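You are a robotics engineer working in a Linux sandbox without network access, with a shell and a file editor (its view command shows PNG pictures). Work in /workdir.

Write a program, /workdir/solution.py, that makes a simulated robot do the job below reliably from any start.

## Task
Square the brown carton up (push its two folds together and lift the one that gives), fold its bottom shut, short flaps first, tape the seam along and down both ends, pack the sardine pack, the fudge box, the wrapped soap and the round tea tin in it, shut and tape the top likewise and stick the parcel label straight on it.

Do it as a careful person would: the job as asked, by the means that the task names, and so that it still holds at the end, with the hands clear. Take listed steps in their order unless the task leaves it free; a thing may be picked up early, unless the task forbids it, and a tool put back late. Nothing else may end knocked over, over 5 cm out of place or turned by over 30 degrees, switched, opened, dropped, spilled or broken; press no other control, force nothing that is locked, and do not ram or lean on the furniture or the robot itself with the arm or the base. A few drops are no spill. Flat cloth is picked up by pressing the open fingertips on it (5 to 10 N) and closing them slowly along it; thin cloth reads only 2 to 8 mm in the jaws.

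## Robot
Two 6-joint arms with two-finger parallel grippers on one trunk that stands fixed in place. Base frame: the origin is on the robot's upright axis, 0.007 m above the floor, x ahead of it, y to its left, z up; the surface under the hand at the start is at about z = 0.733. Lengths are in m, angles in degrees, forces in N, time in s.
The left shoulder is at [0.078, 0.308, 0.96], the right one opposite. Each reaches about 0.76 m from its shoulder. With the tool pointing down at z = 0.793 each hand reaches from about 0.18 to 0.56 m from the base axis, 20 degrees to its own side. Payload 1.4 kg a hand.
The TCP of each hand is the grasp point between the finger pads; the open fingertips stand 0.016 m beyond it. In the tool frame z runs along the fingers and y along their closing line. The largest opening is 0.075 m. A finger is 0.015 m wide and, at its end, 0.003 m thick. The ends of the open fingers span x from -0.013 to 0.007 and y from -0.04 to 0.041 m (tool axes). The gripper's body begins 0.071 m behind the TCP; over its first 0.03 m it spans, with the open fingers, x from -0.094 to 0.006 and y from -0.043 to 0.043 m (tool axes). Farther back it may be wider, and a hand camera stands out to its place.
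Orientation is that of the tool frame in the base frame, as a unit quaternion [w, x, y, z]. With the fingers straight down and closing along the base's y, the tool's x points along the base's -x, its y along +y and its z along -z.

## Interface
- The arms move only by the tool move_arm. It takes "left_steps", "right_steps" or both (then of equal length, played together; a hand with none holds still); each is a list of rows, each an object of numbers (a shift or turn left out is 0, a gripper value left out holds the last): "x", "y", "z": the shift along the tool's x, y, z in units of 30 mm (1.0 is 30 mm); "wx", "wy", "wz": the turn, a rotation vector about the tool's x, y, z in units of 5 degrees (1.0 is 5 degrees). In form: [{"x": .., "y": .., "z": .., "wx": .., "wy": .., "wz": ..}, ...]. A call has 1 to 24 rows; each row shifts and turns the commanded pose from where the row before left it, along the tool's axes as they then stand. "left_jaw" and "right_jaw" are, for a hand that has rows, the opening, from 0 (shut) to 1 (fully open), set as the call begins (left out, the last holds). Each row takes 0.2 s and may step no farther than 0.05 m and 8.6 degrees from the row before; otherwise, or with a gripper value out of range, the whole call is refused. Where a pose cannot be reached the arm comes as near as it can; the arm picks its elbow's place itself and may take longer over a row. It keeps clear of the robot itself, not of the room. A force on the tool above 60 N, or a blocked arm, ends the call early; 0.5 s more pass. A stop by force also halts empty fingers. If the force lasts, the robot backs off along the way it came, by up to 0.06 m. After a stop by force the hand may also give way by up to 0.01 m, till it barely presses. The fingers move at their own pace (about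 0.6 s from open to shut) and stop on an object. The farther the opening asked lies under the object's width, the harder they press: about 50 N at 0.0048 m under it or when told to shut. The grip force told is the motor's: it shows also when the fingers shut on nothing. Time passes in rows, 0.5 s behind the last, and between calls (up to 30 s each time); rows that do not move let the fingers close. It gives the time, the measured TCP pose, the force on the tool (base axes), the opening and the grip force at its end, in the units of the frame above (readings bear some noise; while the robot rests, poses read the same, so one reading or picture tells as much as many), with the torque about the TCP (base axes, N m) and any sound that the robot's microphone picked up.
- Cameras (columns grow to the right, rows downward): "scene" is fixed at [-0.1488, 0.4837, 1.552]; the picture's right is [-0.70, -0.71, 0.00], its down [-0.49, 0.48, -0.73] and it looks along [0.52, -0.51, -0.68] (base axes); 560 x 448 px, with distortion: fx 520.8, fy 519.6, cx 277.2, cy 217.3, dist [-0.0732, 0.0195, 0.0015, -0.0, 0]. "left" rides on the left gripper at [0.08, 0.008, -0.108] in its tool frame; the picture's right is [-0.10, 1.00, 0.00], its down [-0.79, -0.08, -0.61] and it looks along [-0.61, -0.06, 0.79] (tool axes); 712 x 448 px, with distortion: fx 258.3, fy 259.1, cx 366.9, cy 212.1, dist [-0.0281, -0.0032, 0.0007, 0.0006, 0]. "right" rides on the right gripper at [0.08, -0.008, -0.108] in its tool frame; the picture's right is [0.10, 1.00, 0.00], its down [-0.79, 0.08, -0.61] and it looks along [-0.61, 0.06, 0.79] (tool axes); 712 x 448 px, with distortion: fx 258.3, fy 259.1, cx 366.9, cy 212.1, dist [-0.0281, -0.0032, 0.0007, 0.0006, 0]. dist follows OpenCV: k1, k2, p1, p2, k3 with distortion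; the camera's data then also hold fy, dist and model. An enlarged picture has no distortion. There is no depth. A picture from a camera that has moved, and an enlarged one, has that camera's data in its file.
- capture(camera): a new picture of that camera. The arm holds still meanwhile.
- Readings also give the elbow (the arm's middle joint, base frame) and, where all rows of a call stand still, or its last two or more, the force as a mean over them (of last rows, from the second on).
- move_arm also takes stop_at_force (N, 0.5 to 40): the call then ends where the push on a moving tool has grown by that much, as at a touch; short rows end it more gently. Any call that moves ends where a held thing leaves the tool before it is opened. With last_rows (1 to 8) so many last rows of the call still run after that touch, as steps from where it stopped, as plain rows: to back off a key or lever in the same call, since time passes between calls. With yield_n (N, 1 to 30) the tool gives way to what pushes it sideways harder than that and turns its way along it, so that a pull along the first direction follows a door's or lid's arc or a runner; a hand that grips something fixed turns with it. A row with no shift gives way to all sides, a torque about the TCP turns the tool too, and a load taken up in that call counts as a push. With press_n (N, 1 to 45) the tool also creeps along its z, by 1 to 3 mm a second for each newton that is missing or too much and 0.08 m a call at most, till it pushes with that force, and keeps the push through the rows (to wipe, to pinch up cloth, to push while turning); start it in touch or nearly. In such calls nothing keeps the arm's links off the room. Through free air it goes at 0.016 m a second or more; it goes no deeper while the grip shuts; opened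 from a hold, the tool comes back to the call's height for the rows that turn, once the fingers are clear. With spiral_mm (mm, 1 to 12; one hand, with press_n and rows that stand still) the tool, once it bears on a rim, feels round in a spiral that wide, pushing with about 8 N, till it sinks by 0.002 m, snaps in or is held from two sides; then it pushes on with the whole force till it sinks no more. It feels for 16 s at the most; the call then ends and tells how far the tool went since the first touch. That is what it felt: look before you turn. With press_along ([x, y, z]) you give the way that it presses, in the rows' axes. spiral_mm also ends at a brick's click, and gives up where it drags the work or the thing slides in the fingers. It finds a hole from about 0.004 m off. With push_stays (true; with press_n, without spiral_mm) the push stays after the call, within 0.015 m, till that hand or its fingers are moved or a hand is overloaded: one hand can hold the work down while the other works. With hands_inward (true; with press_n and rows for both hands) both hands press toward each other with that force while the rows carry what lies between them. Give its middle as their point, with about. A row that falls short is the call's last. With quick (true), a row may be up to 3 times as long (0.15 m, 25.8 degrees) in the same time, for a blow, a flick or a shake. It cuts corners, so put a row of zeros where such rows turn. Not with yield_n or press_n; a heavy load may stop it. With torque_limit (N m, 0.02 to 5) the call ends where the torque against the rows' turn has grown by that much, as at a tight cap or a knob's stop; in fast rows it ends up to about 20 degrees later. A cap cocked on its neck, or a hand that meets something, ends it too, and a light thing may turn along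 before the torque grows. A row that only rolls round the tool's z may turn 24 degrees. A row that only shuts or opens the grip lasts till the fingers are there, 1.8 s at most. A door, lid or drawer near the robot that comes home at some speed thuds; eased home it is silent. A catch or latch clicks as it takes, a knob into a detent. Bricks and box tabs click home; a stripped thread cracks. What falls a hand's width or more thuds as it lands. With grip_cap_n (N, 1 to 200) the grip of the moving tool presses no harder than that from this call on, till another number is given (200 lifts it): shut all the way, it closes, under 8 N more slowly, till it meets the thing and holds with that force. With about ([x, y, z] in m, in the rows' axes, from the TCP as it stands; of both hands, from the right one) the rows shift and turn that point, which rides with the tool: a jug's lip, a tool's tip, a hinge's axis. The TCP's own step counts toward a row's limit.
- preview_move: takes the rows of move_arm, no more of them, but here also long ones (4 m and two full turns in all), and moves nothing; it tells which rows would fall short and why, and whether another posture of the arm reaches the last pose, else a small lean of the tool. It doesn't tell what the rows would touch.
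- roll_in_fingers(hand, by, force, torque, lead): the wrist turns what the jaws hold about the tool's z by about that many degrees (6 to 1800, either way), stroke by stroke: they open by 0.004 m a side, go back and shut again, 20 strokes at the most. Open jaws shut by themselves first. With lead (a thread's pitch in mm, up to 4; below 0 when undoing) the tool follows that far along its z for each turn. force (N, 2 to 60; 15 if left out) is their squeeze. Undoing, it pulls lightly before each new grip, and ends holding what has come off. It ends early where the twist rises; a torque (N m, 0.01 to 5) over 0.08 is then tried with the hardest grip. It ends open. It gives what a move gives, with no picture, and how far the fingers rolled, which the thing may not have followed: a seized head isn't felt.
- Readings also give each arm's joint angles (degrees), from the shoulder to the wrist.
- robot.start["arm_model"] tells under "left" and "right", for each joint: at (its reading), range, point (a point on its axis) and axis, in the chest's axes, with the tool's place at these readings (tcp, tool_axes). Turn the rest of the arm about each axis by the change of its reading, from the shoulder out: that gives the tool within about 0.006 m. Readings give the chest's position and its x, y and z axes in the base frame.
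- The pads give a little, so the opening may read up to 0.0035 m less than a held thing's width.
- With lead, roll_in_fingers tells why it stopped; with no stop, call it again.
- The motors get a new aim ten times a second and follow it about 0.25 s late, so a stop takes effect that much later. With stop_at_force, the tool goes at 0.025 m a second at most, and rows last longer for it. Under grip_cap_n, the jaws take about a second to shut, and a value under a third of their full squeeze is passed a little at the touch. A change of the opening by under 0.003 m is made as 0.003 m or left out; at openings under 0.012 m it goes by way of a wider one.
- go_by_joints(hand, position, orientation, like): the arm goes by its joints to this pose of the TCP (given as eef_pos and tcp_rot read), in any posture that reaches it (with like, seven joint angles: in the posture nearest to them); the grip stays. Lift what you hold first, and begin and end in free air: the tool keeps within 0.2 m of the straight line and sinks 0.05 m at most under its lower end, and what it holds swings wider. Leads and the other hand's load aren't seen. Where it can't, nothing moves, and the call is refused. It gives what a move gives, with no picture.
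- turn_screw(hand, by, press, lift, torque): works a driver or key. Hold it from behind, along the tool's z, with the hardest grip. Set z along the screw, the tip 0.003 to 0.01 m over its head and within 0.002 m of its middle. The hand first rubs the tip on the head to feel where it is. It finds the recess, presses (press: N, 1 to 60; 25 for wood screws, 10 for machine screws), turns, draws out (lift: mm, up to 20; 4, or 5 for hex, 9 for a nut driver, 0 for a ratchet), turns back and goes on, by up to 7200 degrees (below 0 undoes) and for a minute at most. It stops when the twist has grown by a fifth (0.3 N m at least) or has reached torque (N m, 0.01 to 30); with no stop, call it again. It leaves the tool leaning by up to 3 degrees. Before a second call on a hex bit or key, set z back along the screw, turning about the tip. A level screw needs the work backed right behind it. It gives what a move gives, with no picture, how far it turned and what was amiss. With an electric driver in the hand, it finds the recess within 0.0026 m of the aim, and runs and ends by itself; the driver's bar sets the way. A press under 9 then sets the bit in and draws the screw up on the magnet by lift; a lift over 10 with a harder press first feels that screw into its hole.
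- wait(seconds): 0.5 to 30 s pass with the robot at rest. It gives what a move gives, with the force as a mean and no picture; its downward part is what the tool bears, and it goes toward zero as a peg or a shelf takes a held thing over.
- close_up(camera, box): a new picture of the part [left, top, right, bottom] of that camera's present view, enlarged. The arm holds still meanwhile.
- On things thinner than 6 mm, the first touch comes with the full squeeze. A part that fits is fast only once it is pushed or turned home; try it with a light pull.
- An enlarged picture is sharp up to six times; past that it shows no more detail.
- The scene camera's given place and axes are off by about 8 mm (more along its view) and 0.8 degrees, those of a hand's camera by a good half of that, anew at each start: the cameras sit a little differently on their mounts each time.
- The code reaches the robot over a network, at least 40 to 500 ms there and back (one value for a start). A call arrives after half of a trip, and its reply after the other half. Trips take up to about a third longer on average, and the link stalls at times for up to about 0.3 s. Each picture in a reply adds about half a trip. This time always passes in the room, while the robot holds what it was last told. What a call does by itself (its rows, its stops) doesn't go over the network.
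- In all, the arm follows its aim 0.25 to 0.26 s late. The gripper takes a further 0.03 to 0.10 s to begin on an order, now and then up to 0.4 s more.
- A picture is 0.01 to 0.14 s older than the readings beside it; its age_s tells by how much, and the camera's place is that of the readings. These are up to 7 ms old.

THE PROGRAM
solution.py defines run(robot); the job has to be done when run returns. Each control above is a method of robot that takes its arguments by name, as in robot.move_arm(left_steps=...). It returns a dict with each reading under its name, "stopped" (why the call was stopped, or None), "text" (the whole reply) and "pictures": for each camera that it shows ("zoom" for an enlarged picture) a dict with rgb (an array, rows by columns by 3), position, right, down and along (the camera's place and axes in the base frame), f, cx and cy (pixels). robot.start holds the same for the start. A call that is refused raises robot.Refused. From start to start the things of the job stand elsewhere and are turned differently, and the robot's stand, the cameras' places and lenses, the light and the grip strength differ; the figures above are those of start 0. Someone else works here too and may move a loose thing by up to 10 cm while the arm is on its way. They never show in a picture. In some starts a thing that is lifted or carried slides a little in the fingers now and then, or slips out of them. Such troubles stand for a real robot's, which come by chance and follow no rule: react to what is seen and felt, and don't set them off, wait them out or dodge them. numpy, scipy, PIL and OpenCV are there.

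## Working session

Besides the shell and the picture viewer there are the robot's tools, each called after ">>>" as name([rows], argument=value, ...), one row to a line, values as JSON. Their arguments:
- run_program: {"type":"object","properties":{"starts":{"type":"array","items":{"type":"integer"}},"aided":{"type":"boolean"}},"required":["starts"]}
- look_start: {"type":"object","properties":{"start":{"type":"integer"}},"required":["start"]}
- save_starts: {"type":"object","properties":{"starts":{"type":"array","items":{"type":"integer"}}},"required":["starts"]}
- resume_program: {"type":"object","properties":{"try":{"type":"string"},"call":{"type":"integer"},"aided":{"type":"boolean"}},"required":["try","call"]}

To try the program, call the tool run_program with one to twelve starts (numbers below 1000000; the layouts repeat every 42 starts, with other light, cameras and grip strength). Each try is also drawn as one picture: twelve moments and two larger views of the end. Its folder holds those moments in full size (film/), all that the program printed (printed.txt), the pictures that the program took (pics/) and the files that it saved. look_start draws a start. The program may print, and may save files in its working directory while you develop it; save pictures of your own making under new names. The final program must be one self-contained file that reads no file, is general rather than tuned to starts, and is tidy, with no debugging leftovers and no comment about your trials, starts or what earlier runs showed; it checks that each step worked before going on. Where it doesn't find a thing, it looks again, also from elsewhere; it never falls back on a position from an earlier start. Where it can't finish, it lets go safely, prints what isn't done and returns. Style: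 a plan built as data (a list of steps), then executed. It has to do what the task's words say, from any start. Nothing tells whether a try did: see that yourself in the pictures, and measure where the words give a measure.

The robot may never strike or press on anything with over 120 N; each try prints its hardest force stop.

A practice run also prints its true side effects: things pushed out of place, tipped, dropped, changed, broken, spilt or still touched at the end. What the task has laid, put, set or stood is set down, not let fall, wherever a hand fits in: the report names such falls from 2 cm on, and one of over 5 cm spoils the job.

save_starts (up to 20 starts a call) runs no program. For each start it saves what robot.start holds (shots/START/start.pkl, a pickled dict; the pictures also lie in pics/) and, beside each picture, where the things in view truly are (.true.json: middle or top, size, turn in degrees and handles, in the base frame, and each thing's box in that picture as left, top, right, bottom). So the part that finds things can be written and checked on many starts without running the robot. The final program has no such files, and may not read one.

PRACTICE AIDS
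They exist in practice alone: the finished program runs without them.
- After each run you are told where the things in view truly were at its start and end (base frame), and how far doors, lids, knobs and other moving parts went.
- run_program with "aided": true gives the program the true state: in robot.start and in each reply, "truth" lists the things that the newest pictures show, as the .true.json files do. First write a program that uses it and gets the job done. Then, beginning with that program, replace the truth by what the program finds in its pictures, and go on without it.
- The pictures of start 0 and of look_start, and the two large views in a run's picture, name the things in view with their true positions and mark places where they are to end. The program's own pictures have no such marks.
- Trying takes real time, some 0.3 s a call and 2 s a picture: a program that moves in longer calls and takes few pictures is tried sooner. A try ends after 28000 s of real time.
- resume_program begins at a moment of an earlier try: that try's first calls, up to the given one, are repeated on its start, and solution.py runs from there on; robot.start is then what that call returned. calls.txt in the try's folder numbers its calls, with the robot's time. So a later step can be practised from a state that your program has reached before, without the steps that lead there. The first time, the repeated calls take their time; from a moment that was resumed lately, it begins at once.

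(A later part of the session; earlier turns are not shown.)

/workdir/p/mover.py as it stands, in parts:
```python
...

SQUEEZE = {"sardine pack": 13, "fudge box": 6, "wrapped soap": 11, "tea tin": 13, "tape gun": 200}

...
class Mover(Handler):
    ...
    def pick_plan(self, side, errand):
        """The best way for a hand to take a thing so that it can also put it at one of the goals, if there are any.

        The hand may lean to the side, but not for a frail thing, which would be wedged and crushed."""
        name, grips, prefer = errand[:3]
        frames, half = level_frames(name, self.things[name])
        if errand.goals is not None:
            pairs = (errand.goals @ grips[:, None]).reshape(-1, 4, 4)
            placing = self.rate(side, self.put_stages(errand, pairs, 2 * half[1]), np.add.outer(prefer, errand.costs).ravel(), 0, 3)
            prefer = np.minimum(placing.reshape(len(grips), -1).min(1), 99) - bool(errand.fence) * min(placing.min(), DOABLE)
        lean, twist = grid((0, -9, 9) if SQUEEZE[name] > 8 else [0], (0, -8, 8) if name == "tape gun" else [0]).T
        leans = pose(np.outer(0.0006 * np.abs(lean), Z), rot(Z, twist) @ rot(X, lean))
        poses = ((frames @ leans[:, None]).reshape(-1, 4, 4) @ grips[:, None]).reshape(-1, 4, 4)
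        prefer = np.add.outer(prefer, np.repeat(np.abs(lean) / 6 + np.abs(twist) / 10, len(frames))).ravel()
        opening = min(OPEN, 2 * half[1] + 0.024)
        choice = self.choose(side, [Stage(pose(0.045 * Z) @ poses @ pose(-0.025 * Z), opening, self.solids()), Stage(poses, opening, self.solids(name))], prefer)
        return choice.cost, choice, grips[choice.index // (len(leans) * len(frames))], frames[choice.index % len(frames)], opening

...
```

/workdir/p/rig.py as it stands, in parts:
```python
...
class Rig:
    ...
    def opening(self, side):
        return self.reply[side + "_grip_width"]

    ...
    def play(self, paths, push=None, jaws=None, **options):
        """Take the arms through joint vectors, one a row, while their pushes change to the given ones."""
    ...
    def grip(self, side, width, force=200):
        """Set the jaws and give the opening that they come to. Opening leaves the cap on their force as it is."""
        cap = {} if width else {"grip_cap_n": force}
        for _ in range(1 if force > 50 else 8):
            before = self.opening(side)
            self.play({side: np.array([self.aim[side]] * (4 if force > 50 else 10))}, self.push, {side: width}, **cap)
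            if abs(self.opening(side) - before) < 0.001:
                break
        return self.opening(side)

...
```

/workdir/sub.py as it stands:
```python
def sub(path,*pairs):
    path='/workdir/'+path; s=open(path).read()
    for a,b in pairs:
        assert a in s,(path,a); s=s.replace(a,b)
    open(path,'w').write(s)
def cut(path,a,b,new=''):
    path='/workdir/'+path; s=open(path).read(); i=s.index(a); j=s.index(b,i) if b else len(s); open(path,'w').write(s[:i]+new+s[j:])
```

```bash
cd /workdir; cat > e1.py <<'F'
from sub import *
sub('p/rig.py',('''        cap = {} if width else {"grip_cap_n": force}
        for _ in range(1 if force > 50 else 8):
            before = self.opening(side)
            self.play({side: np.array([self.aim[side]] * (4 if force > 50 else 10))}, self.push, {side: width}, **cap)
            if abs(self.opening(side) - before) < 0.001:
                break
        return self.opening(side)''','''        cap = {} if width else {"grip_cap_n": force}
        self.play({side: np.array([self.aim[side]] * (4 if force > 50 else 16))}, self.push, {side: width}, **cap)
        return self.opening(side)'''))
sub('p/mover.py',('"sardine pack": 13, "fudge box": 6,','"sardine pack": 12, "fudge box": 8.4,'),('SQUEEZE[name] > 8 else','SQUEEZE[name] > 10 else'))
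F
PYTHONPATH=. python3 e1.py; rm -rf runs/11[0-9]_*/pics; cat p/former.py
```

```text
from mover import *

# ---------------------------------------------------------------- forming the carton

# The corners of the shut fingers' tip, and the ways in which the fingers' edges run from them.
TIP_CORNERS, FINGER_EDGES = grid((0.0075, -0.0075), (-0.003, 0.003), [0]), grid((0, -1), (-0.29, 0.29), [-1])
PINCH, LOOSE, ASTRIDE, CARTON_WEIGHT = 0.05, 0.018, 0.046, 1.4

# The corner's angle in the flat carton, when the newly opened one is let go, and from where it springs back to square.
FLAT, SPRUNG, OVERBENT = 2, 60, 135.5

# Where both arms reach all round the flat carton: x, y and the heading of its length.
OPENING_SPOT = np.array([0.43, -0.24, 80])

# The flat carton's half sizes, and its middle in its level frame.
SLAB, SLAB_MIDDLE = np.array([0.206, 0.1355, 0.004]), pose(-0.085 * X)

# The same for the standing carton, whose best heading depends on the work.
WORK_SPOT, FOLDING, TAPING = np.array([0.41, -0.2]), 116, 128


def sheared(carton, corner, share=0.5):
    """The carton with another corner angle; it stays in place this share of the way from its front wall to its back wall."""
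    other = bent(carton, {"corner": corner})
    shift = carton_plates(carton)["back"].pose[:3, 3] - carton_plates(other)["back"].pose[:3, 3]
    return other._replace(pose=pose(share * shift) @ other.pose)


def tipped(carton):
    """The lying carton, with its bottom end raised."""
    edge = apply(carton.pose, [0, -(WIDTH + CARD) / 2, HEIGHT / 2 + FLAP])
    return carton._replace(pose=pose(edge, rot(carton.pose[:3, 0], 25)) @ pose(-edge) @ carton.pose)


def astride(corner):
    """The opening of jaws astride a fold with this angle."""
    return ASTRIDE * np.interp(corner, (55, 90, 105), (0.62, 1, 1.2))


def overhung(slabs):
    """What it costs that the flat carton, with its middle at these poses, would catch under the robot's trunk as it opens."""
    rim = grid(np.linspace(-1, 1, 21), (-1, 1), [0], [0]) * [*SLAB, 0]
    near = distance(carry(slabs, rim) * [1, 1, 0] + TRUNK[0].pose[:3, 3], TRUNK[0]).min(-1)
    return np.maximum(0, 0.03 - near) / 0.008


def slant(turns, outward):
    """By how many degrees the shut fingers' foremost edge leans outward from upright."""
    edges = turns @ FINGER_EDGES.T
    return np.degrees(np.arctan2(outward @ edges, Z @ edges)).min(-1)


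def tip_on(point, turns, *normals):
    """Tool poses whose shut fingertips touch, at the point, the faces with these normals."""
    return tip_at(point + sum((np.abs(n @ turns) @ [0.008, 0.003, 0])[..., None] * n for n in normals), turns)


class Former(Mover):
    """Opens the flat carton, stands it up and squares it."""

    def fold_push(self, side, carton, angles, other=None, but=()):
        """The way of a hand's shut tips at its fold, from above the table through these corner angles.

        Only a push on the very crease opens the carton, so the tips are so turned that, stood on the table, their foremost corner is level with it."""
        G = ground(carton.pose, self.table)
        out = SIGN[side] * G[:3, 0]
        creases = [[-0.12, 0, CARD] - rot(Y, a) @ X * (0.17 if a < 80 else 0.145) if side == "right" else [0.12, 0, CARD] for a in (FLAT, *angles)]
        skew, tilt, roll = grid(range(-70, 71, 10), range(20, 57, 4), range(0, 360, 15)).T
        turns = rot(Z, heading(-out) + skew) @ rot(Y, 180 - tilt) @ rot(Z, roll)
        ends = TIP_CORNERS @ np.swapaxes(turns, 1, 2)
        behind, heights = (v - v.min(1, keepdims=True) for v in (ends @ out, ends[..., 2]))
        miss = np.where(behind < 0.001, np.abs(heights - creases[0][2]), 0).max(1)
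        prefer = (miss / 0.001) ** 2 + (skew / 60) ** 2 + ((tilt - 38) / 20) ** 2 + np.maximum(0, 1 - slant(turns, out) / 8) ** 2
        n, along = grid(np.flatnonzero(prefer < 2.5), (0, -0.018, 0.018, -0.033, 0.033)).T
        turns, ends, behind, prefer = (v[n.astype(int)] for v in (turns, ends, behind, prefer))
        poses = [tip_at(apply(G, crease + along[:, None] * Y) - ends[np.arange(len(n)), behind.argmin(1)], turns) for crease in creases[1:]]
        poses = [pose(0.02 * out + 0.04 * Z) @ poses[0], pose(0.008 * out) @ poses[0]] + poses
        stages = [Stage(P, 0, self.solids("carton", *but), moved(pose(-0.012 * out), shape("carton", bent(carton, {"corner": a}))), other=other)
                  for P, a in zip(poses, [angles[0], angles[0], *angles])]
        Q = self.arms[side].inverse(poses[2])[0]
        stages.append(Stage(pose(0.02 * Z) @ self.arms[side].forward(Q + self.give(side, Q, -30 * out)), 0, ()))
        return self.choose(side, stages, prefer + (along / 0.04) ** 2)

    def fold_pushes(self, carton, angles, but=()):
        left = self.fold_push("left", carton, angles, None, but)
        return [left, self.fold_push("right", carton, angles, self.arms["left"].inverse(left.poses[2])[0], but)]

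    def straddle(self, carton, angles, other=None, but=()):
        """The way of the right hand onto the raised fold and through these corner angles, with a fingertip on each wall beside it."""
        G, stages = ground(carton.pose, self.table), []
        apart = ANY_TURN[:, :, 1] * np.sign(ANY_TURN[:, 2, 1:2])
        inward, up = (ASTRIDE * apart @ G[:3, ::2]).T
        upper = np.outer(inward, X) + 0.008 * np.abs(ANY_TURN[:, :, 0] @ G[:3, :3]) * [-1, 0, 1]
        for a in angles:
            plates = carton_plates(bent(carton, {"corner": a}))
            top = apply(inv(G), corners([plates["back"]]))
            poses = tip_at(apply(G, [top[:, 0].min(), 0, top[:, 2].max()] + upper) - astride(a) / 2 * apart, ANY_TURN)
            stages.append(Stage(poses, astride(a), self.solids("carton", *but), moved(G @ pose([0.008, 0, -0.004]) @ inv(G), plates.values()), other=other))
        stages.insert(0, stages[0]._replace(poses=pose(0.025 * Z - 0.035 * G[:3, 0]) @ stages[0].poses, opening=ASTRIDE))
        return self.choose("right", stages, (np.maximum(0, 0.032 - upper[:, 0]) / 0.008) ** 2 + (np.maximum(0, 0.028 - up) / 0.008) ** 2)

    def feel_table(self, choices):
        """Ease the tips onto the table under their second poses. Gives their poses, raised or lowered so that those just touch it."""
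        goals = {c.side: tip_on(np.r_[apply(c.poses[1], TIP)[:2], self.table], c.poses[1][:3, :3], Z) for c in choices}
        self.creep({side: pose(0.012 * Z) @ goal for side, goal in goals.items()}, tries=1, speed=0.07)
        self.move(goals, GENTLY, push={side: -4 * Z for side in goals})
        log("   table felt", [(mm(self.lag(side)), self.effort(side).round()) for side in goals])  #D
        if min(self.lag(side)[2] for side in goals) < -0.009:
            raise Failed("a fingertip met something above the table")
        return {c.side: pose((self.point(c.side)[2] + 0.001 - apply(c.poses[1], TIP)[2]) * Z) @ c.poses for c in choices}

    def opening_cost(self, carton):
        """How hard the flat carton is to open and take where it lies, were the goods out of the way."""
        left, right = self.fold_pushes(carton, (FLAT, 25, 60, 88), GOODS)
        holding = self.straddle(carton, (25, 60, 100), but=GOODS)
        standing = self.stand_plan(bent(carton, {"corner": 94}), self.arms["right"].inverse(holding.poses[-1])[0], but=GOODS, most=2)[1]
        return max(overhung(ground(carton.pose, 0) @ SLAB_MIDDLE), *(choice.cost for choice in (left, right, holding, standing)))

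    def nudge_plan(self, carton, trouble, blocked):
        """The push on an edge that brings the flat carton nearest to where it is easily opened, if any does; but not along the blocked ways."""
        G = ground(carton.pose, self.table) @ SLAB_MIDDLE
        edge, along, aside, length = grid((0, 90, 180, 270), np.linspace(-0.88, 0.88, 7), (-11, 0, 11), (0.03, 0.06, 0.095)).T
        normals = rot(Z, edge) @ X
        points, ways = (normals + along[:, None] * np.cross(Z, normals)) * SLAB * [1, 1, 0], -rot(Z, edge + aside) @ X
        lever = np.cross(points, ways)[:, 2]
        twist = np.c_[ways, np.outer(lever / 0.12 ** 2, Z)] * (length / (1 + (lever / 0.12) ** 2))[:, None]
        places = [G @ nudge(share * twist) for share in (0, 0.25, 0.5, 0.75, 1)]
        fixed, hands = self.solids("carton", *GOODS), [Solid(pose([0.245 * s, 0, 0.045]), (0.03, 0.02, 0.02)) for s in (1, -1)]

        def badness(P):
            yaw = np.degrees(np.arctan2(P[:, 1, 0], P[:, 0, 0]))
            return (((np.c_[P[:, :2, 3], yaw] - OPENING_SPOT) / [0.07, 0.12, 16]) ** 2).sum(1) + self.crowding(P, hands, fixed, 0.03, 9) / 5 + overhung(P)

        def squeeze(P):
            return self.crowding(P, [Solid(pose(0.01 * Z), SLAB)], self.solids("carton"), 0.015, 0.06)

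        loss = badness(places[-1]) - badness(G[None]) + np.maximum(0, np.max([squeeze(P) for P in places[2::2]], 0) - 0.7 * squeeze(G[None])) + 3 * length
        loss += sum(99 * (ways @ G[:3, :3].T @ way > 0.7) for way in blocked)

        def plan(n):
            out, choices = G[:3, :3] @ normals[n], []
            poses = [tip_on(apply(P[n], points[n] + 0.002 * Z), ANY_TURN, out, Z) for P in places]
            poses = [pose(0.014 * out + 0.045 * Z) @ poses[0], pose(0.012 * out) @ poses[0]] + poses
            for side in SIDES:
                J = self.arms[side].jacobian(self.arms[side].inverse(poses[4])[0], TIP)
                sinking = (J[:, 2] * (-out @ J) / STIFFNESS).sum(1) / (J[:, 2] ** 2 / STIFFNESS).sum(1)
                prefer = np.maximum(0, sinking) ** 2 + np.minimum(0, slant(ANY_TURN, out) / 25) ** 2 + 2 + 2 * ANY_TURN[:, 2, 2]
                choices.append(self.choose(side, [Stage(P, 0, self.solids("carton")) for P in poses], prefer))
            choice = cheapest(choices)
            after = carton._replace(pose=places[-1][n] @ inv(G) @ carton.pose)
            return (choice.cost + min(self.opening_cost(after), 6)) / 3 if choice.cost < FAIR else 99, (choice, out, after)

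        cost, made = cheapest_of(loss, plan, 60)
        log("   nudge", badness(G[None]), cost, made[0].side, made[0].cost, mm(made[2].pose[:2, 3]), heading(made[2].pose[:3, 0]))  #D
        return made if cost < min(trouble, 6) / 3 + 0.5 * (trouble > FAIR) else None

    def lay_handy(self, attempt):
        """Push the flat carton by its edges to where both hands can get at it, and move the goods that are in the way."""
        if not lying(self.carton):
            return
        standing = resting(bent(self.carton, {"corner": 90})._replace(pose=self.carton.pose @ turn(X, 90)), self.table)
        places, cost = self.work_spots([standing], but=GOODS)
        work = Solid(places[cost.argmin()] @ standing.pose, (LENGTH / 2 + 0.065, WIDTH / 2 + 0.04, 0.3))
        self.make_room(work, Solid(ground(self.carton.pose, self.table) @ SLAB_MIDDLE, (0.3, 0.1, 0.3)))
        blocked = []
        for pushes in range(9 * (angle(self.carton, "corner") < 14)):
            trouble = self.opening_cost(self.watch())
            log("   opening cost", trouble)  #D
            plan = pushes < 8 and trouble > (1.8 if pushes else 2.5) and self.nudge_plan(self.carton, trouble, blocked)
            if not plan:
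                break
            choice, out, after = plan
            self.make_way(choice)
            self.come_to([choice])
            way = self.feel_table([choice])[choice.side]
            for goal in way[1:]:
                self.creep({choice.side: goal}, 0.002, 2, 5, {choice.side: [out, np.cross(Z, out)]}, speed=0.05)
                log("     push", mm(self.point(choice.side)[2] - self.table), mm(self.lag(choice.side)), self.effort(choice.side).round())  #D
                if np.linalg.norm(self.effort(choice.side)) > 9 or np.linalg.norm(self.lag(choice.side)) > 0.023:
                    blocked.append(-out)
                    break
            else:
                blocked = []
            self.move({choice.side: pose(0.01 * out + 0.05 * Z) @ self.hand(choice.side)})
            self.things["carton"] = after
            self.step_back(choice.side)
        G, hand = ground(self.carton.pose, self.table), np.vstack(hand_parts(0))
        low = carry(inv(G) @ self.fold_push("left", self.carton, (FLAT, 88), but=GOODS).poses[1], hand)
        low = low[low[:, 2] - hand[:, 3] < 0.06]
        if self.fold_push("left", self.carton, (FLAT, 88)).cost > 2:
            self.make_room(Solid(G @ pose((low.min(0) + low.max(0)) / 2), np.ptp(low, axis=0) / 2 + [0.04, 0.04, 0.3]), work)

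    def push_folds(self, goals, span, force, corner, speed=0.07, rest=0, **options):
        """Move the hands on, while the right one pushes along its wall and the left one holds against that."""
        along = force * (math.cos(math.radians(corner)) * span - math.sin(math.radians(corner)) * Z)
        self.move(goals, speed, rest, push={"left": -max(along @ span, 0) * span - min(2, 0.4 * force) * Z, "right": along}, **options)
        self.things["carton"] = bent(self.carton, {"corner": corner})

    def leave_fold(self, span):
        """Draw the left tip out from under its fold."""
        self.move({"left": pose([0.012 * span + 0.001 * Z, 0.028 * span + 0.006 * Z, 0.028 * span + 0.05 * Z]) @ self.hand("left")}, 0.05)

    def seat_tips(self, choices):
        """Stand the right tip on the table, and push the carton up to it with the left one. Gives the hands' ways from there, and the way between them."""
        ways = self.feel_table(choices)
        span = unit((self.point("left") - self.point("right")) * [1, 1, 0])
        ways["right"] = pose((self.point("right") - apply(ways["right"][2], TIP)) * [1, 1, 0]) @ ways["right"]
        self.move({"right": ways["right"][2]}, GENTLY, 2, push={"right": -3 * Z})
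        stop = ((apply(ways["right"][2], TIP) - apply(choices[1].poses[2], TIP)) @ span - 0.006) * span
        self.move({"left": pose(0.012 * Z) @ ways["left"][1]}, 0.06)
        self.creep({"left": pose(0.0015 * Z) @ ways["left"][1]}, 0.0015, speed=0.04)
        self.creep({"left": pose(stop + 0.001 * Z) @ ways["left"][2]}, 0.002, 3, 3, {"left": np.cross(Z, span)}, speed=GENTLY)
        ways["left"] = pose((self.point("left") - apply(ways["left"][2], TIP)) * [1, 1, 0]) @ ways["left"]
        self.move({"left": ways["left"][2]}, GENTLY, 2, push={"left": -3 * Z - 2 * span})
        return ways, span

    def break_open(self, carton, attempt):
        """Push the carton's folds together, lift the right one till the creases yield, and let it sink back as far as it will."""
        angles = (FLAT, 12, 25, 40, 60, 75, 88, 100)
        choices = self.fold_pushes(carton, angles)
        log("   folds", why(*choices))  #D
        self.come_to(choices, most=2 * FAIR)
        self.check_still(carton, 0.006)
        ways, span = self.seat_tips(choices)

        def goals(n):
            return {side: way[n] for side, way in ways.items()}

        most = 17 + 3 * (attempt % 4)
        forces = np.interp(angles, (FLAT, 12, 25, 40, 75, 90), (0.7 * most, most, 0.5 * most + 8, 0.5 * most + 3.5, 5, 1.5))
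        self.push_folds(goals(2), span, 0.3 * most, 20, GENTLY, 3)
        for n, force in enumerate(forces, 2):
            corner = angles[n - 2]
            self.push_folds(goals(n), span, force, max(0.82 * corner, corner - 5), 0.07 if n > 2 else GENTLY, 3 * (n == 2))
            apart = np.linalg.norm(self.point("left") - self.point("right")) + 0.0007 * np.linalg.norm(self.effort("right")) - 0.008
            peek("truth", (n, force, mm(apart), [(mm(apply(inv(ground(carton.pose, self.table)), self.point(k))), self.effort(k).round()) for k in SIDES]))  #D
            if apart > 0.406 if corner > 35 else apart < abs(0.24 + 0.17 * np.exp(1j * math.radians(corner))) - 0.014:
                break
        else:
            self.wait(8)
        self.push_folds(goals(n), span, 1.5, corner, rest=2)
        away = pose([0.03 * Z - 0.02 * span, 0.09 * Z - 0.03 * span]) @ ways["right"][2]
        self.move({"right": np.r_[pose(-0.02 * Z) @ ways["right"][n:3:-1], away]}, 0.07)
        self.leave_fold(span)
        self.step_back("right")
        if angle(self.watch(*[bent(carton, {"corner": a}) for a in (25, 42, 4)]), "corner") < 14:
            raise Failed("the carton did not open")

    def raise_walls(self, carton):
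        """Lift the fold that has given till the walls stand upright, if the hands can get at it. The right hand stays on it, and holds the carton down."""
        corner = angle(carton, "corner")
        angles = [corner] + [a for a in (40, 58, 75, 90) if a > corner + 5] + [103, 95]
        left = self.fold_push("left", carton, (corner, 95))
        right = self.straddle(carton, angles, self.arms["left"].inverse(left.poses[2])[0])
        log("   astride", why(left, right))  #D
        if max(left.cost, right.cost) > 2 * FAIR:
            return False
        self.come_to([left, right], (0, ASTRIDE))
        self.check_still(carton, 0.008)
        span, anchor = ground(carton.pose, 0)[:3, 0], pose(0.001 * Z) @ self.feel_table([left])["left"][2]
        self.creep({"left": anchor, "right": right.poses[1]}, 0.004, 2, 3, {"left": [X, Y]}, speed=0.04)
        for corner, goal in zip(angles, right.poses[1:]):
            self.push_folds({"left": anchor, "right": goal}, span, 2.5 + 1.5 * (corner == 95), min(corner, 85), jaws={"right": astride(corner)})
            self.shoot("scene") if corner > 70 else None  #D
            peek("truth", (corner, [(mm(self.lag(k)), self.effort(k).round()) for k in SIDES])) if corner > 70 else None  #D
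            if corner > 100:
                self.wait(5)
        self.leave_fold(span)
        self.step_back("left")
        if not 70 < angle(self.watch(*[bent(self.carton, {"corner": a}) for a in (94, 60, 30)], free=["left"]), "corner") < 115:
            raise Failed("the walls did not stay upright")
        return True

    def pinch_for(self, side, hinge, cartons, others=(), alone=False, slip_out=False):
        """The best way for a hand to pinch a flap and take the carton through these states.

        Alone, it must hold the carton over its middle, or that swings down. It may leave by slipping out backwards, with the jaws just loose."""
        lean, flip, off, skew = grid(range(-70, 71, 10), (0, 180), np.linspace(-1, 1, 7), (0, -12, -24) if alone else [0]).T
        plates = [carton_plates(carton) for carton in cartons]
        flaps = [P.pop(hinge) for P in plates]
        at, turns = np.outer(off * (flaps[0].half[0] - (0.02 if slip_out else 0.035)), X) + (FLAP / 2 - 0.018) * Z, rot(Y, 180 + lean) @ rot(Z, flip)
        entry, held, out = pose(at, rot(X, skew) @ turns), pose(at, turns), pose(0.055 * Z - 0.015 * turns[:, :, 2])
        solids, rests = self.solids("carton"), [list(P.values()) for P in plates]
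        stages = [Stage(flaps[0].pose @ out @ entry, PINCH, solids + rests[0] + flaps[:1]), Stage(flaps[0].pose @ entry, PINCH, solids, rests[0])]
        stages += [Stage(flap.pose @ held, CARD, solids, rest) for flap, rest in zip(flaps[1:], rests[1:])]
        leaving = (held @ pose(-0.075 * Z), LOOSE) if slip_out else (out @ held, PINCH)
        stages.append(Stage(flaps[-1].pose @ leaving[0], leaving[1], solids + rests[-1] + flaps[-1:] * slip_out))
        stages[:len(others)] = [stage._replace(other=q) for stage, q in zip(stages, others)]
        lever = at[:, 0] - apply(inv(flaps[-1].pose), sheared(cartons[-1], 90).pose[:3, 3])[0]
        return self.choose(side, stages, 0.5 * off ** 2 + (lean / 80) ** 2 + (skew / 30) ** 2 + alone * (lever / 0.07) ** 4)

    def work_spots(self, cartons, yaw=FOLDING, step=0.02, yaws=None, but=()):
        """Moves for the standing carton in these states, and what each costs for lack of room and of reach. The first leaves it in place."""
        B = sheared(cartons[0], 90).pose
        steps = np.r_[[[*(B[:2, 3] - WORK_SPOT), heading(B[:3, 0])]], grid(*[np.arange(-4, 5) * step] * 2, yaws or yaw + np.arange(-3, 4) * 200 * step)]
        places = pose(np.c_[WORK_SPOT + steps[:, :2], np.zeros(len(steps))], rot(Z, wrap(steps[:, 2] - steps[0, 2], 180))) @ pose(-B[:3, 3] * [1, 1, 0])
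        unhandy = ((steps[:, :2] / 0.045) ** 2).sum(1) + np.minimum((wrap(steps[:, 2] - yaw, 180) / 6) ** 2, 4)
        return places, np.max([self.crowding(places, shape("carton", c), self.solids("carton", *but), 0.045, 0.03) for c in cartons], 0) + unhandy * min(1, 0.02 / step) ** 2

    def pinch(self, carton, choices):
        self.come_to(choices, (PINCH, PINCH))
        self.check_still(carton)
        self.creep({c.side: c.poses[1] for c in choices}, 0.004, 2, 5)
        for c in choices:
            if not 0.0012 < self.grip(c.side, 0) < 0.0065:
                raise Failed("the jaws missed the flap")

    def take_through(self, cartons, choices, numbers):
        """Take the pinched carton through those of its states."""
        for n in numbers:
            self.things["carton"], landing = cartons[n], n == len(cartons) - 1
            for c in choices:
                middle = apply(inv(c.poses[n + 1]), sheared(cartons[n], 90).pose[:3, 3]) if len(choices) == 1 else TIP
                self.load[c.side] = Load(weight=0 if landing else CARTON_WEIGHT / len(choices), middle=middle)
            self.move({c.side: c.poses[n + 1] for c in choices}, 0.035 if landing else 0.1)
            self.shoot("scene")  #D
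            peek("truth", (mm(cartons[n].pose[:3, 3] - self.table * Z), cartons[n].form[0], [(mm(self.opening(c.side)), mm(self.lag(c.side))) for c in choices]))  #D
            if min(self.opening(c.side) for c in choices) < 0.001:
                raise Failed("the flap slipped out of the jaws")

    def let_go(self, choices):
        for c in choices:
            self.grip(c.side, PINCH)
        self.move({c.side: c.poses[-1] for c in choices})
        self.step_back(*[c.side for c in choices])

    def stand_plan(self, carton, holder=None, attempt=0, but=(), most=60):
        """How a hand can take the open carton by a bottom flap and stand it where there is room: its states, and the hand's way.

        If the right arm holds it at first, with the joints given, that falls to the left hand."""
        corner = angle(carton, "corner")
        first, slack = (tipped(carton), min(corner, SPRUNG)) if lying(carton) else (resting(carton, self.table + 0.03), corner)
        standing = resting(carton._replace(pose=carton.pose @ turn(X, 90 * lying(carton))), self.table)
        places, cost = self.work_spots([sheared(standing, slack, 1)], FOLDING, 0.04, range(58, 150, 15), but)
        sides, others = (SIDES, ()) if holder is None else (["left"], [holder] * 2)

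        def plan(n):
            way = [resting(carton._replace(pose=P), self.table + 0.05) for P in blend(first.pose, places[n] @ standing.pose, np.array([0.3, 0.65, 1]))]
            way = [sheared(c, slack + share * (corner - slack), 1) for c, share in zip([first, *way], (0.45, 0.3, 0.15, 0))]
            cartons = [carton, *way, resting(way[-1], self.table)]
            choice = cheapest(self.pinch_for(side, (wall, "bottom"), cartons, others, True) for side in sides for wall in LONG[:2 - lying(carton)])
            return choice.cost + sum(self.crowding(pose()[None], shape("carton", c), self.solids("carton", *but), 0.02, 1)[0] for c in way[1:3]), (cartons, choice)

        return cheapest_of(cost + np.random.default_rng(attempt).uniform(0, 0.7, len(cost)), plan, most)[1]

    def stand(self, carton, attempt, held=False):
        """Stand the carton on its top flaps where there is room. If it is held, the right hand lets go once the left one has it."""
        cartons, choice = self.stand_plan(carton, self.joints("right") if held else None, attempt)
        log("   stand", why(choice), mm(cartons[-1].pose[:2, 3]), heading(cartons[-1].pose[:3, 0]))  #D
        if held:
            self.pinch(carton, [choice])
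            self.ease("right")
            self.move({"right": pose(0.04 * Z - 0.04 * carton.pose[:3, 0]) @ self.hand("right")}, jaws={"right": ASTRIDE + 0.012})
        self.make_way(choice, [solid for c in cartons for solid in shape("carton", c)])
        if not held:
            self.pinch(carton, [choice])
        self.take_through(cartons, [choice], range(1, 6))
        self.let_go([choice])
        return self.watch(*[sheared(self.carton, angle(self.carton, "corner") + more, 1) for more in (0, -10, 25)])

    def open_up(self, attempt):
        """Open the flat carton, and stand it up."""
        if lying(self.watch()):
            if angle(self.carton, "corner") < 14:
                self.break_open(self.carton, attempt)
            held = self.raise_walls(self.carton)
            self.stand(self.carton, attempt, held)

    def shear_to(self, corner, carton, holds):
        """Work the hands, which hold walls of the carton in this state, till it shows that corner. Gives the corner that it shows."""
        aim, planned = angle(carton, "corner"), carton_plates(carton)
        for left in range(4)[::-1]:
            seen = angle(self.watch(carton, free=()), "corner")
            if abs(seen - corner) < 1 or not left:
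                return seen
            aim += np.clip(corner - seen, -6, 6)
            wanted = carton_plates(sheared(carton, aim))
            self.move({side: wanted[wall].pose @ inv(planned[wall].pose) @ hand for side, wall, hand in holds}, GENTLY)

    def square_plan(self, carton, attempt):
        """How both hands can lean the walls over and set the carton down square where there is room: its states, the walls that they hold, and their ways."""
        states = [sheared(carton, a) for a in (90, OVERBENT + 2, 92)]
        places, cost = self.work_spots(states[:2])

        def plan(n):
            cartons = [carton, carton] + [c._replace(pose=places[n] @ c.pose) for c in states + states[:1]]
            cartons[1:-1], found = [resting(c, self.table + 0.015) for c in cartons[1:-1]], []
            for first in LONG:
                left = self.pinch_for("left", (first, "bottom"), cartons)
                for second in sorted(set(WALLS) - {first}) if left.cost < DOABLE else ["left"]:
                    right = self.pinch_for("right", (second, "bottom"), cartons, self.arms["left"].inverse(left.poses)[0])
                    found.append((left.cost + right.cost + 1.5 * (second in SHORT), (cartons, (first, second), [left, right])))
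            return cheapest(found)

        return cheapest_of(cost + np.random.default_rng(attempt).uniform(0, 0.5, len(cost)), plan, 4)[1]

    def square(self, attempt):
        """With a flap in each hand, lean the walls the other way till the creases yield, and set the carton down square."""
        carton = self.watch()
        cost = self.work_spots([carton])[1]
        if abs(angle(carton, "corner") - 90) < 2 and cost[0] < cost.min() + 2:
            return
        cartons, walls, choices = self.square_plan(carton, attempt)
        if max(c.cost for c in choices) > 2 * FAIR:
            carton = self.stand(carton, attempt)
            cartons, walls, choices = self.square_plan(carton, attempt)
        log("   true", walls, why(*choices), mm(cartons[-1].pose[:2, 3]), heading(cartons[-1].pose[:3, 0]))  #D
        self.pinch(carton, choices)
        self.take_through(cartons, choices, (1, 2, 3))
        self.shear_to(OVERBENT, cartons[3], [(c.side, wall, c.poses[4]) for c, wall in zip(choices, walls)])
        self.wait(30)
        self.take_through(cartons, choices, (4, 5))
        self.shear_to(92, cartons[5], [(c.side, wall, c.poses[6]) for c, wall in zip(choices, walls)])
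        self.let_go(choices)
        if abs(angle(self.watch(), "corner") - 90.5) > 3 + 0.7 * attempt:
            raise Failed("the carton did not stay square")
```

```bash
cd /workdir; cat p/planner.py p/job.py
```

```text
from rig import *

# ---------------------------------------------------------------- planning moves

# One moment of a move: a pose for each candidate, the jaws' opening, the solids to keep off,
# those that the fingertips may touch, balls that cover what is held, and the other arm's joints.
Stage = namedtuple("Stage", "poses opening solids touched held other", defaults=((), np.zeros((0, 4)), None))
Choice = namedtuple("Choice", "cost side poses index")

# A hand's tips, the corners of its body and its camera.
HAND_ENDS = np.vstack([[*TIP, 0], hand_parts(0)[2], hand_parts(0)[4][-1]])


def tool_turns():
    """An even spread of tool orientations, from level to straight down."""
    n = np.arange(160) + 0.5
    z = 0.05 - 1.05 * n / len(n)
    ways = np.c_[np.sqrt(1 - z * z) * np.cos(2.39996 * n), np.sqrt(1 - z * z) * np.sin(2.39996 * n), z]
    return (axes(ways, X)[:, None] @ rot(Z, np.arange(0, 360, 20))).reshape(-1, 3, 3)


ANY_TURN = tool_turns()


def tip_at(point, R):
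    """Tool poses that put the fingertips at the point."""
    return pose(point - R @ TIP, R)


def balls_round(solids, frame):
    """Balls that roughly cover solids, in the given frame."""
    balls = []
    for solid in moved(inv(frame), solids):
        r = max(min(solid.half), 0.008)
        inside = np.maximum(np.array(solid.half) - r, 0) * (1 if solid.sides == 4 else 0.8)
        centres = grid(*[np.linspace(-h, h, int(2 * h / (r + 0.025)) + 2) if h > 0.005 else [0] for h in inside])
        balls.append(np.c_[apply(solid.pose, centres), np.full(len(centres), r)])
    return np.concatenate(balls)


def viewpoints(side, target, distances, elevations):
    """Tool poses whose camera sees the target just beyond the fingertips."""
    far, around, down, roll = grid(distances, range(0, 360, 15), elevations, range(0, 360, 20)).T
    looking = rot(Z, around) @ rot(Y, down + 90)
    return pose(target - far[:, None] * looking[:, :, 2], looking @ rot(Z, roll) @ rot(X, -18)) @ inv(MOUNT[side])


def stacked(stages):
    return np.array(np.broadcast_arrays(*[np.reshape(stage.poses, (-1, 4, 4)) for stage in stages]))


def cheapest(choices):
    return min(choices, key=lambda choice: choice[0])


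class Planner(Rig):
    """Knows where the things are, and finds postures and ways that keep off them."""

    def __init__(self, robot):
        super().__init__(robot)
        self.table, self.things = 0.74, {}

    def solids(self, *but):
        return [solid for name, thing in self.things.items() if name not in but for solid in shape(name, thing)]

    def cramp(self, side, Q, stage, room=None):
        """How much each ball of the arm lacks of its clearance at each joint vector: 0 for nothing, 1 at a touch.

        The robot keeps clear of itself by its readings, so there has to be room by those, too."""
        hand = np.vstack(hand_parts(stage.opening) + [stage.held])
        (centres, radii), as_read = self.arms[side].balls(Q, hand), AS_READ[side].balls(Q - self.arms[side].offsets, hand)[0]
        behind = np.ones(len(radii))
        behind[:len(hand)] = np.r_[TIP[2] - hand[:len(hand) - len(stage.held), 2], np.full(len(stage.held), 0.009)]
        want = np.clip(0.3 * behind, 0.004, 0.022) if room is None else np.full(len(radii), room)
        firm = (behind > 0.01) | (room is not None)
        lack = np.maximum(1 - (centres[..., 2] - radii - self.table - 1.5 * (room or 0)) / want, 0) * firm
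        lack = np.maximum(lack, 1.2 - (off_trunk(as_read, radii) - 0.4 * (room or 0) - self.wariness) / 0.024)
        flat = centres.reshape(-1, len(radii), 3)
        middles = flat.mean(0)
        sweep = np.linalg.norm(flat - middles, axis=2).max(0) + radii + want
        for solids, counted in ((stage.solids, True), (stage.touched, firm)):
            for solid in solids:
                near = np.flatnonzero((distance(middles, solid) < sweep) & counted)
                if len(near):
                    lack[..., near] = np.maximum(lack[..., near], 1 - (distance(centres[..., near, :], solid) - radii[near]) / want[near])
        big = np.flatnonzero((radii > 0.0075) | (behind < 0.005))
        own = big[big < len(hand)]
        upper = carry(self.arms[side].frames(Q)[1], np.outer([0, 0.06, 0.12, 0.18], [0, 0, 1, 0]))
        for others, size in ((upper, 0.045), (SHOULDER[side] + POLE, 0.062)):
            apart = np.linalg.norm(centres[..., own, None, :] - others[..., None, :, :], axis=-1).min(-1) - radii[own] - size
            lack[..., own] = np.maximum(lack[..., own], 1.5 - (apart - self.wariness) / 0.03)
        if stage.other is not None:
            other = OTHER[side]
            theirs = np.vstack(hand_parts(self.opening(other)) + [self.load[other].balls])
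            for mine, arm, q in ((centres, self.arms[other], stage.other), (as_read, AS_READ[other], stage.other - self.arms[other].offsets)):
                others, sizes = arm.balls(q, theirs)
                mine, others = mine[..., big, :], np.vstack([others, SHOULDER[other] + POLE])
                reach, sizes = (r + 0.008 * (r > 0.033) for r in (radii[big], np.r_[sizes, [0.056] * len(POLE)]))
                apart = np.sqrt(np.maximum((mine ** 2).sum(-1)[..., None] + (others ** 2).sum(-1) - 2 * mine @ others.T, 0))
                lack[..., big] = np.maximum(lack[..., big], 1 - ((apart - sizes).min(-1) - reach - self.wariness) / (0.03 + min(room or 0, 0.03)))
        return lack

    def rate(self, side, stages, prefer=0.0, stay=0.01, slack=np.inf):
        """What each candidate costs in reach and clearance; those that cannot come within slack of the best get no cost."""
        Q, margin = self.arms[side].inverse(stacked(stages))
        margin = np.minimum(margin, 84 - np.degrees(np.abs(Q[..., 4]))).min(0)
        cost = prefer + 2 * np.maximum(0, 1 - margin / 20) ** 2 + (12 - margin) * (margin < 2) + stay * ((Q[0] - self.aim[side]) ** 2).sum(-1)
        cost = cost + 10 * (np.abs(np.diff(Q, axis=0)) > 2.2).any((0, 2))
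        order, total = np.argsort(cost), np.full(len(cost), np.inf)
        for first in range(0, min(len(order), 1500), 150):
            batch = order[first:first + 150]
            if first and cost[batch[0]] > min(total.min() + slack, cost.min() + 10):
                break
            lack = np.array([self.cramp(side, q[batch], stage).max(-1) for q, stage in zip(Q, stages)])
            total[batch] = cost[batch] + 4 * lack.max(0) ** 2
            if total[batch].min() == total.min():  #D
                n = total[batch].argmin()  #D
                self.why = (side, round(total.min(), 2), "margin", round(margin[batch[n]]), "lack", lack[:, n].round(1), "q", np.degrees(Q[0, batch[n]]).round())  #D
        return total

    def choose(self, side, stages, prefer=0.0, stay=0.01):
        """The candidate that is best within reach and clear of things at all stages."""
        total = self.rate(side, stages, prefer, stay, -0.2)
        WHYS[total.min()] = self.why  #D
        return Choice(total.min(), side, stacked(stages)[:, total.argmin()], total.argmin())

    def route(self, side, goal, stage):
        """Joint vectors, a row apart, along a smooth way to the goal that keeps off everything. A heavy load is kept low."""
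        start, chance = self.aim[side], np.random.default_rng(int(10 * self.reply["time"]))

        def ways(bows, count):
            u = (0.5 - 0.5 * np.cos(np.linspace(0, math.pi, count)))[:, None]
            return start + u * (goal - start) + np.hstack([9 * u * (1 - u) ** 3, 16 * (u - u * u) ** 2, 9 * u ** 3 * (1 - u)]) @ bows

        ends = self.cramp(side, np.array([start, goal]), stage, 0.03)
        ends = np.maximum(ends, np.minimum(0.3, ends.max(1, keepdims=True)))
        places = self.arms[side].forward(np.array([start, goal]))[:, :3, 3]

        def costs(bows):
            Q = ways(bows, 26)[:, 1:-1]
            passed = self.arms[side].forward(Q)[..., None, :3, 3] - places
            away, lofty = np.linalg.norm(passed, axis=-1), np.maximum(passed[..., 2].min(-1) - 0.06, 0).max(-1) * (self.load[side].weight > 2)
            lack = np.maximum(self.cramp(side, Q, stage, 0.03) - (ends * np.clip(1.1 - away[..., None] / 0.15, 0, 1)).max(-2), 0).max(-1)
            low = np.minimum(np.maximum(self.arms[side].limits()[0] + 0.1, [-3, -1.3, -1.2, -3, -1.3, -3]), np.minimum(start, goal))
            high = np.maximum(np.minimum(self.arms[side].limits()[1] - 0.1, [3, 3, 3, 3, 1.3, 3]), np.maximum(start, goal))
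            beyond = np.maximum(0, np.maximum(low - Q, Q - high)).sum((1, 2))
            beyond += 10 * np.maximum(0, min(0.06, outreach(start), outreach(goal)) - outreach(Q)).sum(1)
            length = np.linalg.norm(np.diff(Q, axis=1) * [1, 1, 1, 0.5, 0.5, 0.3], axis=2).sum(1)
            return 5 * (lack ** 2).sum(1) + 20 * beyond + 3 * lofty, length, lack.max(1)

        raised = np.array([[0, -0.3, 0, 0.3, 0, 0], [0, 0, -0.3, 0.3, 0, 0], [0, -0.3, -0.1, 0, 0, 0], [0, -0.3, 0.15, 0, 0, 0]])
        bows = np.concatenate([np.zeros((1, 3, 6))] + [raised[:, None] * np.array(shares)[:, None] * size for size in (0.4, 1, 1.8)
                                                       for shares in ((1, 0, 0), (0, 0, 1), (0.8, 0, 0.8))])
        for width in (0.3, 0.2, 0.4, 0.15, 0.3, 0.1, 0.15, 0.07, 0.05, 0.03):
            harm, length, worst = costs(bows)
            order = np.argsort(harm + length)
            best = bows[order[0]]
            if harm[order[0]] < 0.1:
                break
            noise = chance.normal(size=(50, 3, 6)) * width * chance.uniform(0.1, 1, (50, 3, 1))
            bows = np.concatenate([bows[order[:5]], bows[order[np.arange(50) % 5]] * chance.uniform(0.8, 1.1, (50, 1, 1)) + noise])
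        if harm[order[0]] > 0.3:  #D
            log("   route", side, "harm", harm[order[0]], "worst", worst[order[0]], "ends", ends, "length", length[order[0]])  #D
        if worst[order[0]] > 0.9:
            raise Failed(f"the {side} arm has no free way")
        Q = ways(best, 100)
        far, turned = gap(self.arms[side].forward(Q[:-1]), self.arms[side].forward(Q[1:]))
        rows = np.r_[0, np.cumsum(np.max([far / 0.04, turned / 7, np.abs(np.diff(Q, axis=0)).max(1) / 0.17], 0))]
        at = np.linspace(0, rows[-1], int(rows[-1]) + 2)[1:]
        return np.transpose([np.interp(np.r_[at[:-1], rows[-1] - min(0.3, 0.3 * rows[-1]), rows[-1]], rows, column) for column in Q.T])

    def go(self, side, goal, opening=None, but=()):
        """Take a hand through free air to a pose."""
        widest = max(self.opening(side), opening or 0)
        stage = Stage(goal, widest, self.solids(*but), (), self.load[side].balls, self.joints(OTHER[side]))
        self.bias[side] = np.zeros(6)
        self.play({side: self.route(side, self.arms[side].inverse(goal)[0], stage)}, jaws=None if opening is None else {side: opening})
        if not self.load[side].weight:
            self.learn_friction(side)

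    def drawn_back(self, side, start, up):
        """A pose this much higher that the hand can go straight to."""
        steps = np.c_[grid((-0.06, -0.03, 0, 0.03, 0.06), (-0.06, -0.03, 0, 0.03, 0.06)), np.full(25, up)]
        stages = [Stage(pose(share * steps) @ start, self.opening(side), (), self.solids(), self.load[side].balls, self.joints(OTHER[side]))
                  for share in (0.3, 0.6, 1)]
        return self.choose(side, stages, 5 * np.hypot(*steps[:, :2].T)).poses[-1]

    def nearness(self, side, Q, points):
        """How near the arm comes to the points, at one joint vector or many."""
        return KDTree(points).query(self.arms[side].balls(Q, HAND_ENDS)[0])[0].min(-1)

    def lookout(self, side, target, far=0.42, aside=0.3, keep_off=None):
        """Take a hand out of the other's way, and away from any points given, to where its camera sees the target."""
        poses = viewpoints(side, target, far * np.array([0.7, 0.85, 1, 1.15, 1.3]), (35, 45, 55, 65, 75))
        eyes = (poses @ MOUNT[side])[:, :3, 3] - target
        prefer = (30 * (np.linalg.norm(eyes, axis=1) - far) ** 2 + 4 * (unit(eyes)[:, 2] - 0.75) ** 2
                  + 60 * np.maximum(0, aside - SIGN[side] * (poses[:, 1, 3] - target[1])) ** 2
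                  + 200 * np.maximum(0, self.table + 0.24 - poses[:, 2, 3]) ** 2 + 200 * np.maximum(0, 0.15 - poses[:, 0, 3]) ** 2)
        Q, margin = self.arms[side].inverse(poses)
        fair = margin > min(0, margin.max() - 5)
        poses, prefer = poses[fair], prefer[fair]
        parts = self.arms[side].balls(Q[fair], hand_parts(0)[3])[0] - target
        prefer += np.maximum(0, 1 - np.linalg.norm(np.cross(parts, unit(self.scene["position"] - target)), axis=2) / 0.2).mean(1) * 3
        if keep_off is not None:
            prefer += (np.maximum(0, 0.2 - self.nearness(side, Q[fair], keep_off)) / 0.04) ** 2
        stage = Stage(poses, OPEN, self.solids(), (), self.load[side].balls, self.joints(OTHER[side]))
        self.go(side, self.choose(side, [stage], prefer, 0.03).poses[0])
from labeller import *

# ---------------------------------------------------------------- the plan

# A step also counts as failed if things lie so oddly that a reckoning has no answer.
MISHAPS = Failed, ArithmeticError, LookupError, TypeError, ValueError


class Job(Labeller):
    """Carries out the steps, and gets over mishaps."""

    def carefully(self, action, *arguments):
        """Do something that may fail without ending the job."""
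        try:
            action(*arguments)
        except MISHAPS as failure:
            print(f"  And {failure}.")
            log("  AND" if isinstance(failure, Failed) else "CRASH", failure)  #D

    def set_down(self):
        """If the hands carry the carton, lower it onto the table."""
        carriers = [side for side in SIDES if self.load[side].weight and not self.load[side].name]
        if carriers:
            landed = resting(self.carton, self.table)
            down, self.things["carton"] = landed.pose @ inv(self.carton.pose), landed
            self.load.update({side: Load() for side in carriers})
            self.move({side: down @ self.hand(side) for side in carriers}, 0.04, push=self.push)

    def draw_back(self, side):
        """Let go of all but what the hand is meant to carry, and raise it a little."""
        load = self.load[side] = self.load[side]._replace(point=TIP)
        if load.name in SQUEEZE and self.opening(side) < 0.012:
            fallen = stances(load.name, self.table)[0]._replace(form=load.thing.form)
            self.things[load.name] = fallen._replace(pose=ground(self.hand(side) @ load.thing.pose, 0) @ fallen.pose)
            self.load[side] = Load()
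        self.ease(side)
        if not load.name and 0.001 < self.opening(side) < 0.07:
            self.grip(side, max(0.04, self.opening(side) + 0.015))
        self.move({side: self.drawn_back(side, self.hand(side), 0.05)}, 0.08)

    def recover(self):
        """After a mishap: free both hands, take them away, and see how the carton stands and where a fallen gun lies."""
        self.carefully(self.wait, 2)
        fallen = self.load["right"].weight and self.load["right"].name in ("tape gun", None) and self.opening("right") < 0.012
        self.carefully(self.set_down)
        for side in sorted(SIDES, key=lambda side: not self.load[side].name):
            self.carefully(self.draw_back, side)
        if self.home:
            for side in SIDES + SIDES[:1]:
                self.carefully(self.step_back, side)
            self.carefully(self.find_carton)
        if fallen:
            self.carefully(self.find_gun)

    def put_away(self, side):
        """Set down what the hand still holds."""
        load = self.load[side]
        if load.name == "tape gun":
            self.return_gun(0)
        elif load.name == "label":
            self.lay_label(0)
        elif load.name:
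            self.check_held(side)
            load = self.load[side]
            good = load.thing._replace(pose=ground(self.hand(side), self.table) @ load.grip @ load.thing.pose)
            self.put(side, self.setting_down(load.name, good))
        self.step_back(side)

    def carry_out(self, plan):
        """Gives the steps that could not be done."""
        n, failures = 0, [0] * len(plan)
        n = peek("start") or 0  #D
        while n < len(plan) and max(failures) < TRIES:
            step = plan[n]
            try:
                self.review()
                for side in SIDES:
                    if self.load[side].name in GOODS:
                        self.put_away(side)
                step.action(self, failures[n], *step.arguments)
                self.wariness *= not failures[n]
                n += 1
                if peek("checkpoint", self, n, step.action.__name__): return []  #D
            except MISHAPS as failure:
                print(f"Could not {step.what}: {failure}.")
                if peek("failed", self, n, step.action.__name__, failure): return []  #D
                failures[n] += 1
                self.recover()
                n -= step.back * (failures[n] < TRIES)
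        for side in SIDES if self.home else ():
            self.carefully(self.put_away, side)
        return plan[n:]


# A step is passed over if its result holds already. When it fails, the work goes on so many steps further back.
Step = namedtuple("Step", "what action arguments back", defaults=((), 0))
TRIES = 6

PLAN = [
    Step("find the things", Job.calibrate),
    Step("lay the flat carton handy", Job.lay_handy),
    Step("open the carton and stand it up", Job.open_up, back=1),
    Step("square the carton", Job.square, back=1),
    Step("crease the short bottom flaps", Job.crease_short, ["bottom"]),
    Step("fold the short bottom flaps", Job.fold_short, ["bottom"], back=1),
    Step("fold the long bottom flaps", Job.fold_long, ["bottom"], back=1),
    Step("set the carton handy for taping", Job.set_for_taping, ["bottom"], back=1),
    Step("tape the bottom", Job.tape, ["bottom"], back=1),
    Step("put the tape gun back", Job.return_gun),
    Step("turn the carton over", Job.turn_over),
    *[Step(f"pack the {name}", Job.pack, [name]) for name in GOODS],
    Step("set the carton handy for folding", Job.set_handy),
    Step("crease the short top flaps", Job.crease_short, ["top"], back=1),
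    Step("fold the short top flaps", Job.fold_short, ["top"], back=2),
    Step("fold the long top flaps", Job.fold_long, ["top"], back=3),
    Step("set the carton handy for taping", Job.set_for_taping, ["top"], back=1),
    Step("tape the top", Job.tape, ["top"], back=1),
    Step("put the tape gun back", Job.return_gun),
    Step("take the label", Job.take_label),
    Step("lay the label on the carton", Job.lay_label, back=1),
    Step("press the label down", Job.press_label),
]


def run(robot):
    left = Job(robot).carry_out(PLAN)
    print("Not done: " + "; ".join(step.what for step in left) + "." if left else "The parcel is packed, taped and labelled.")
```

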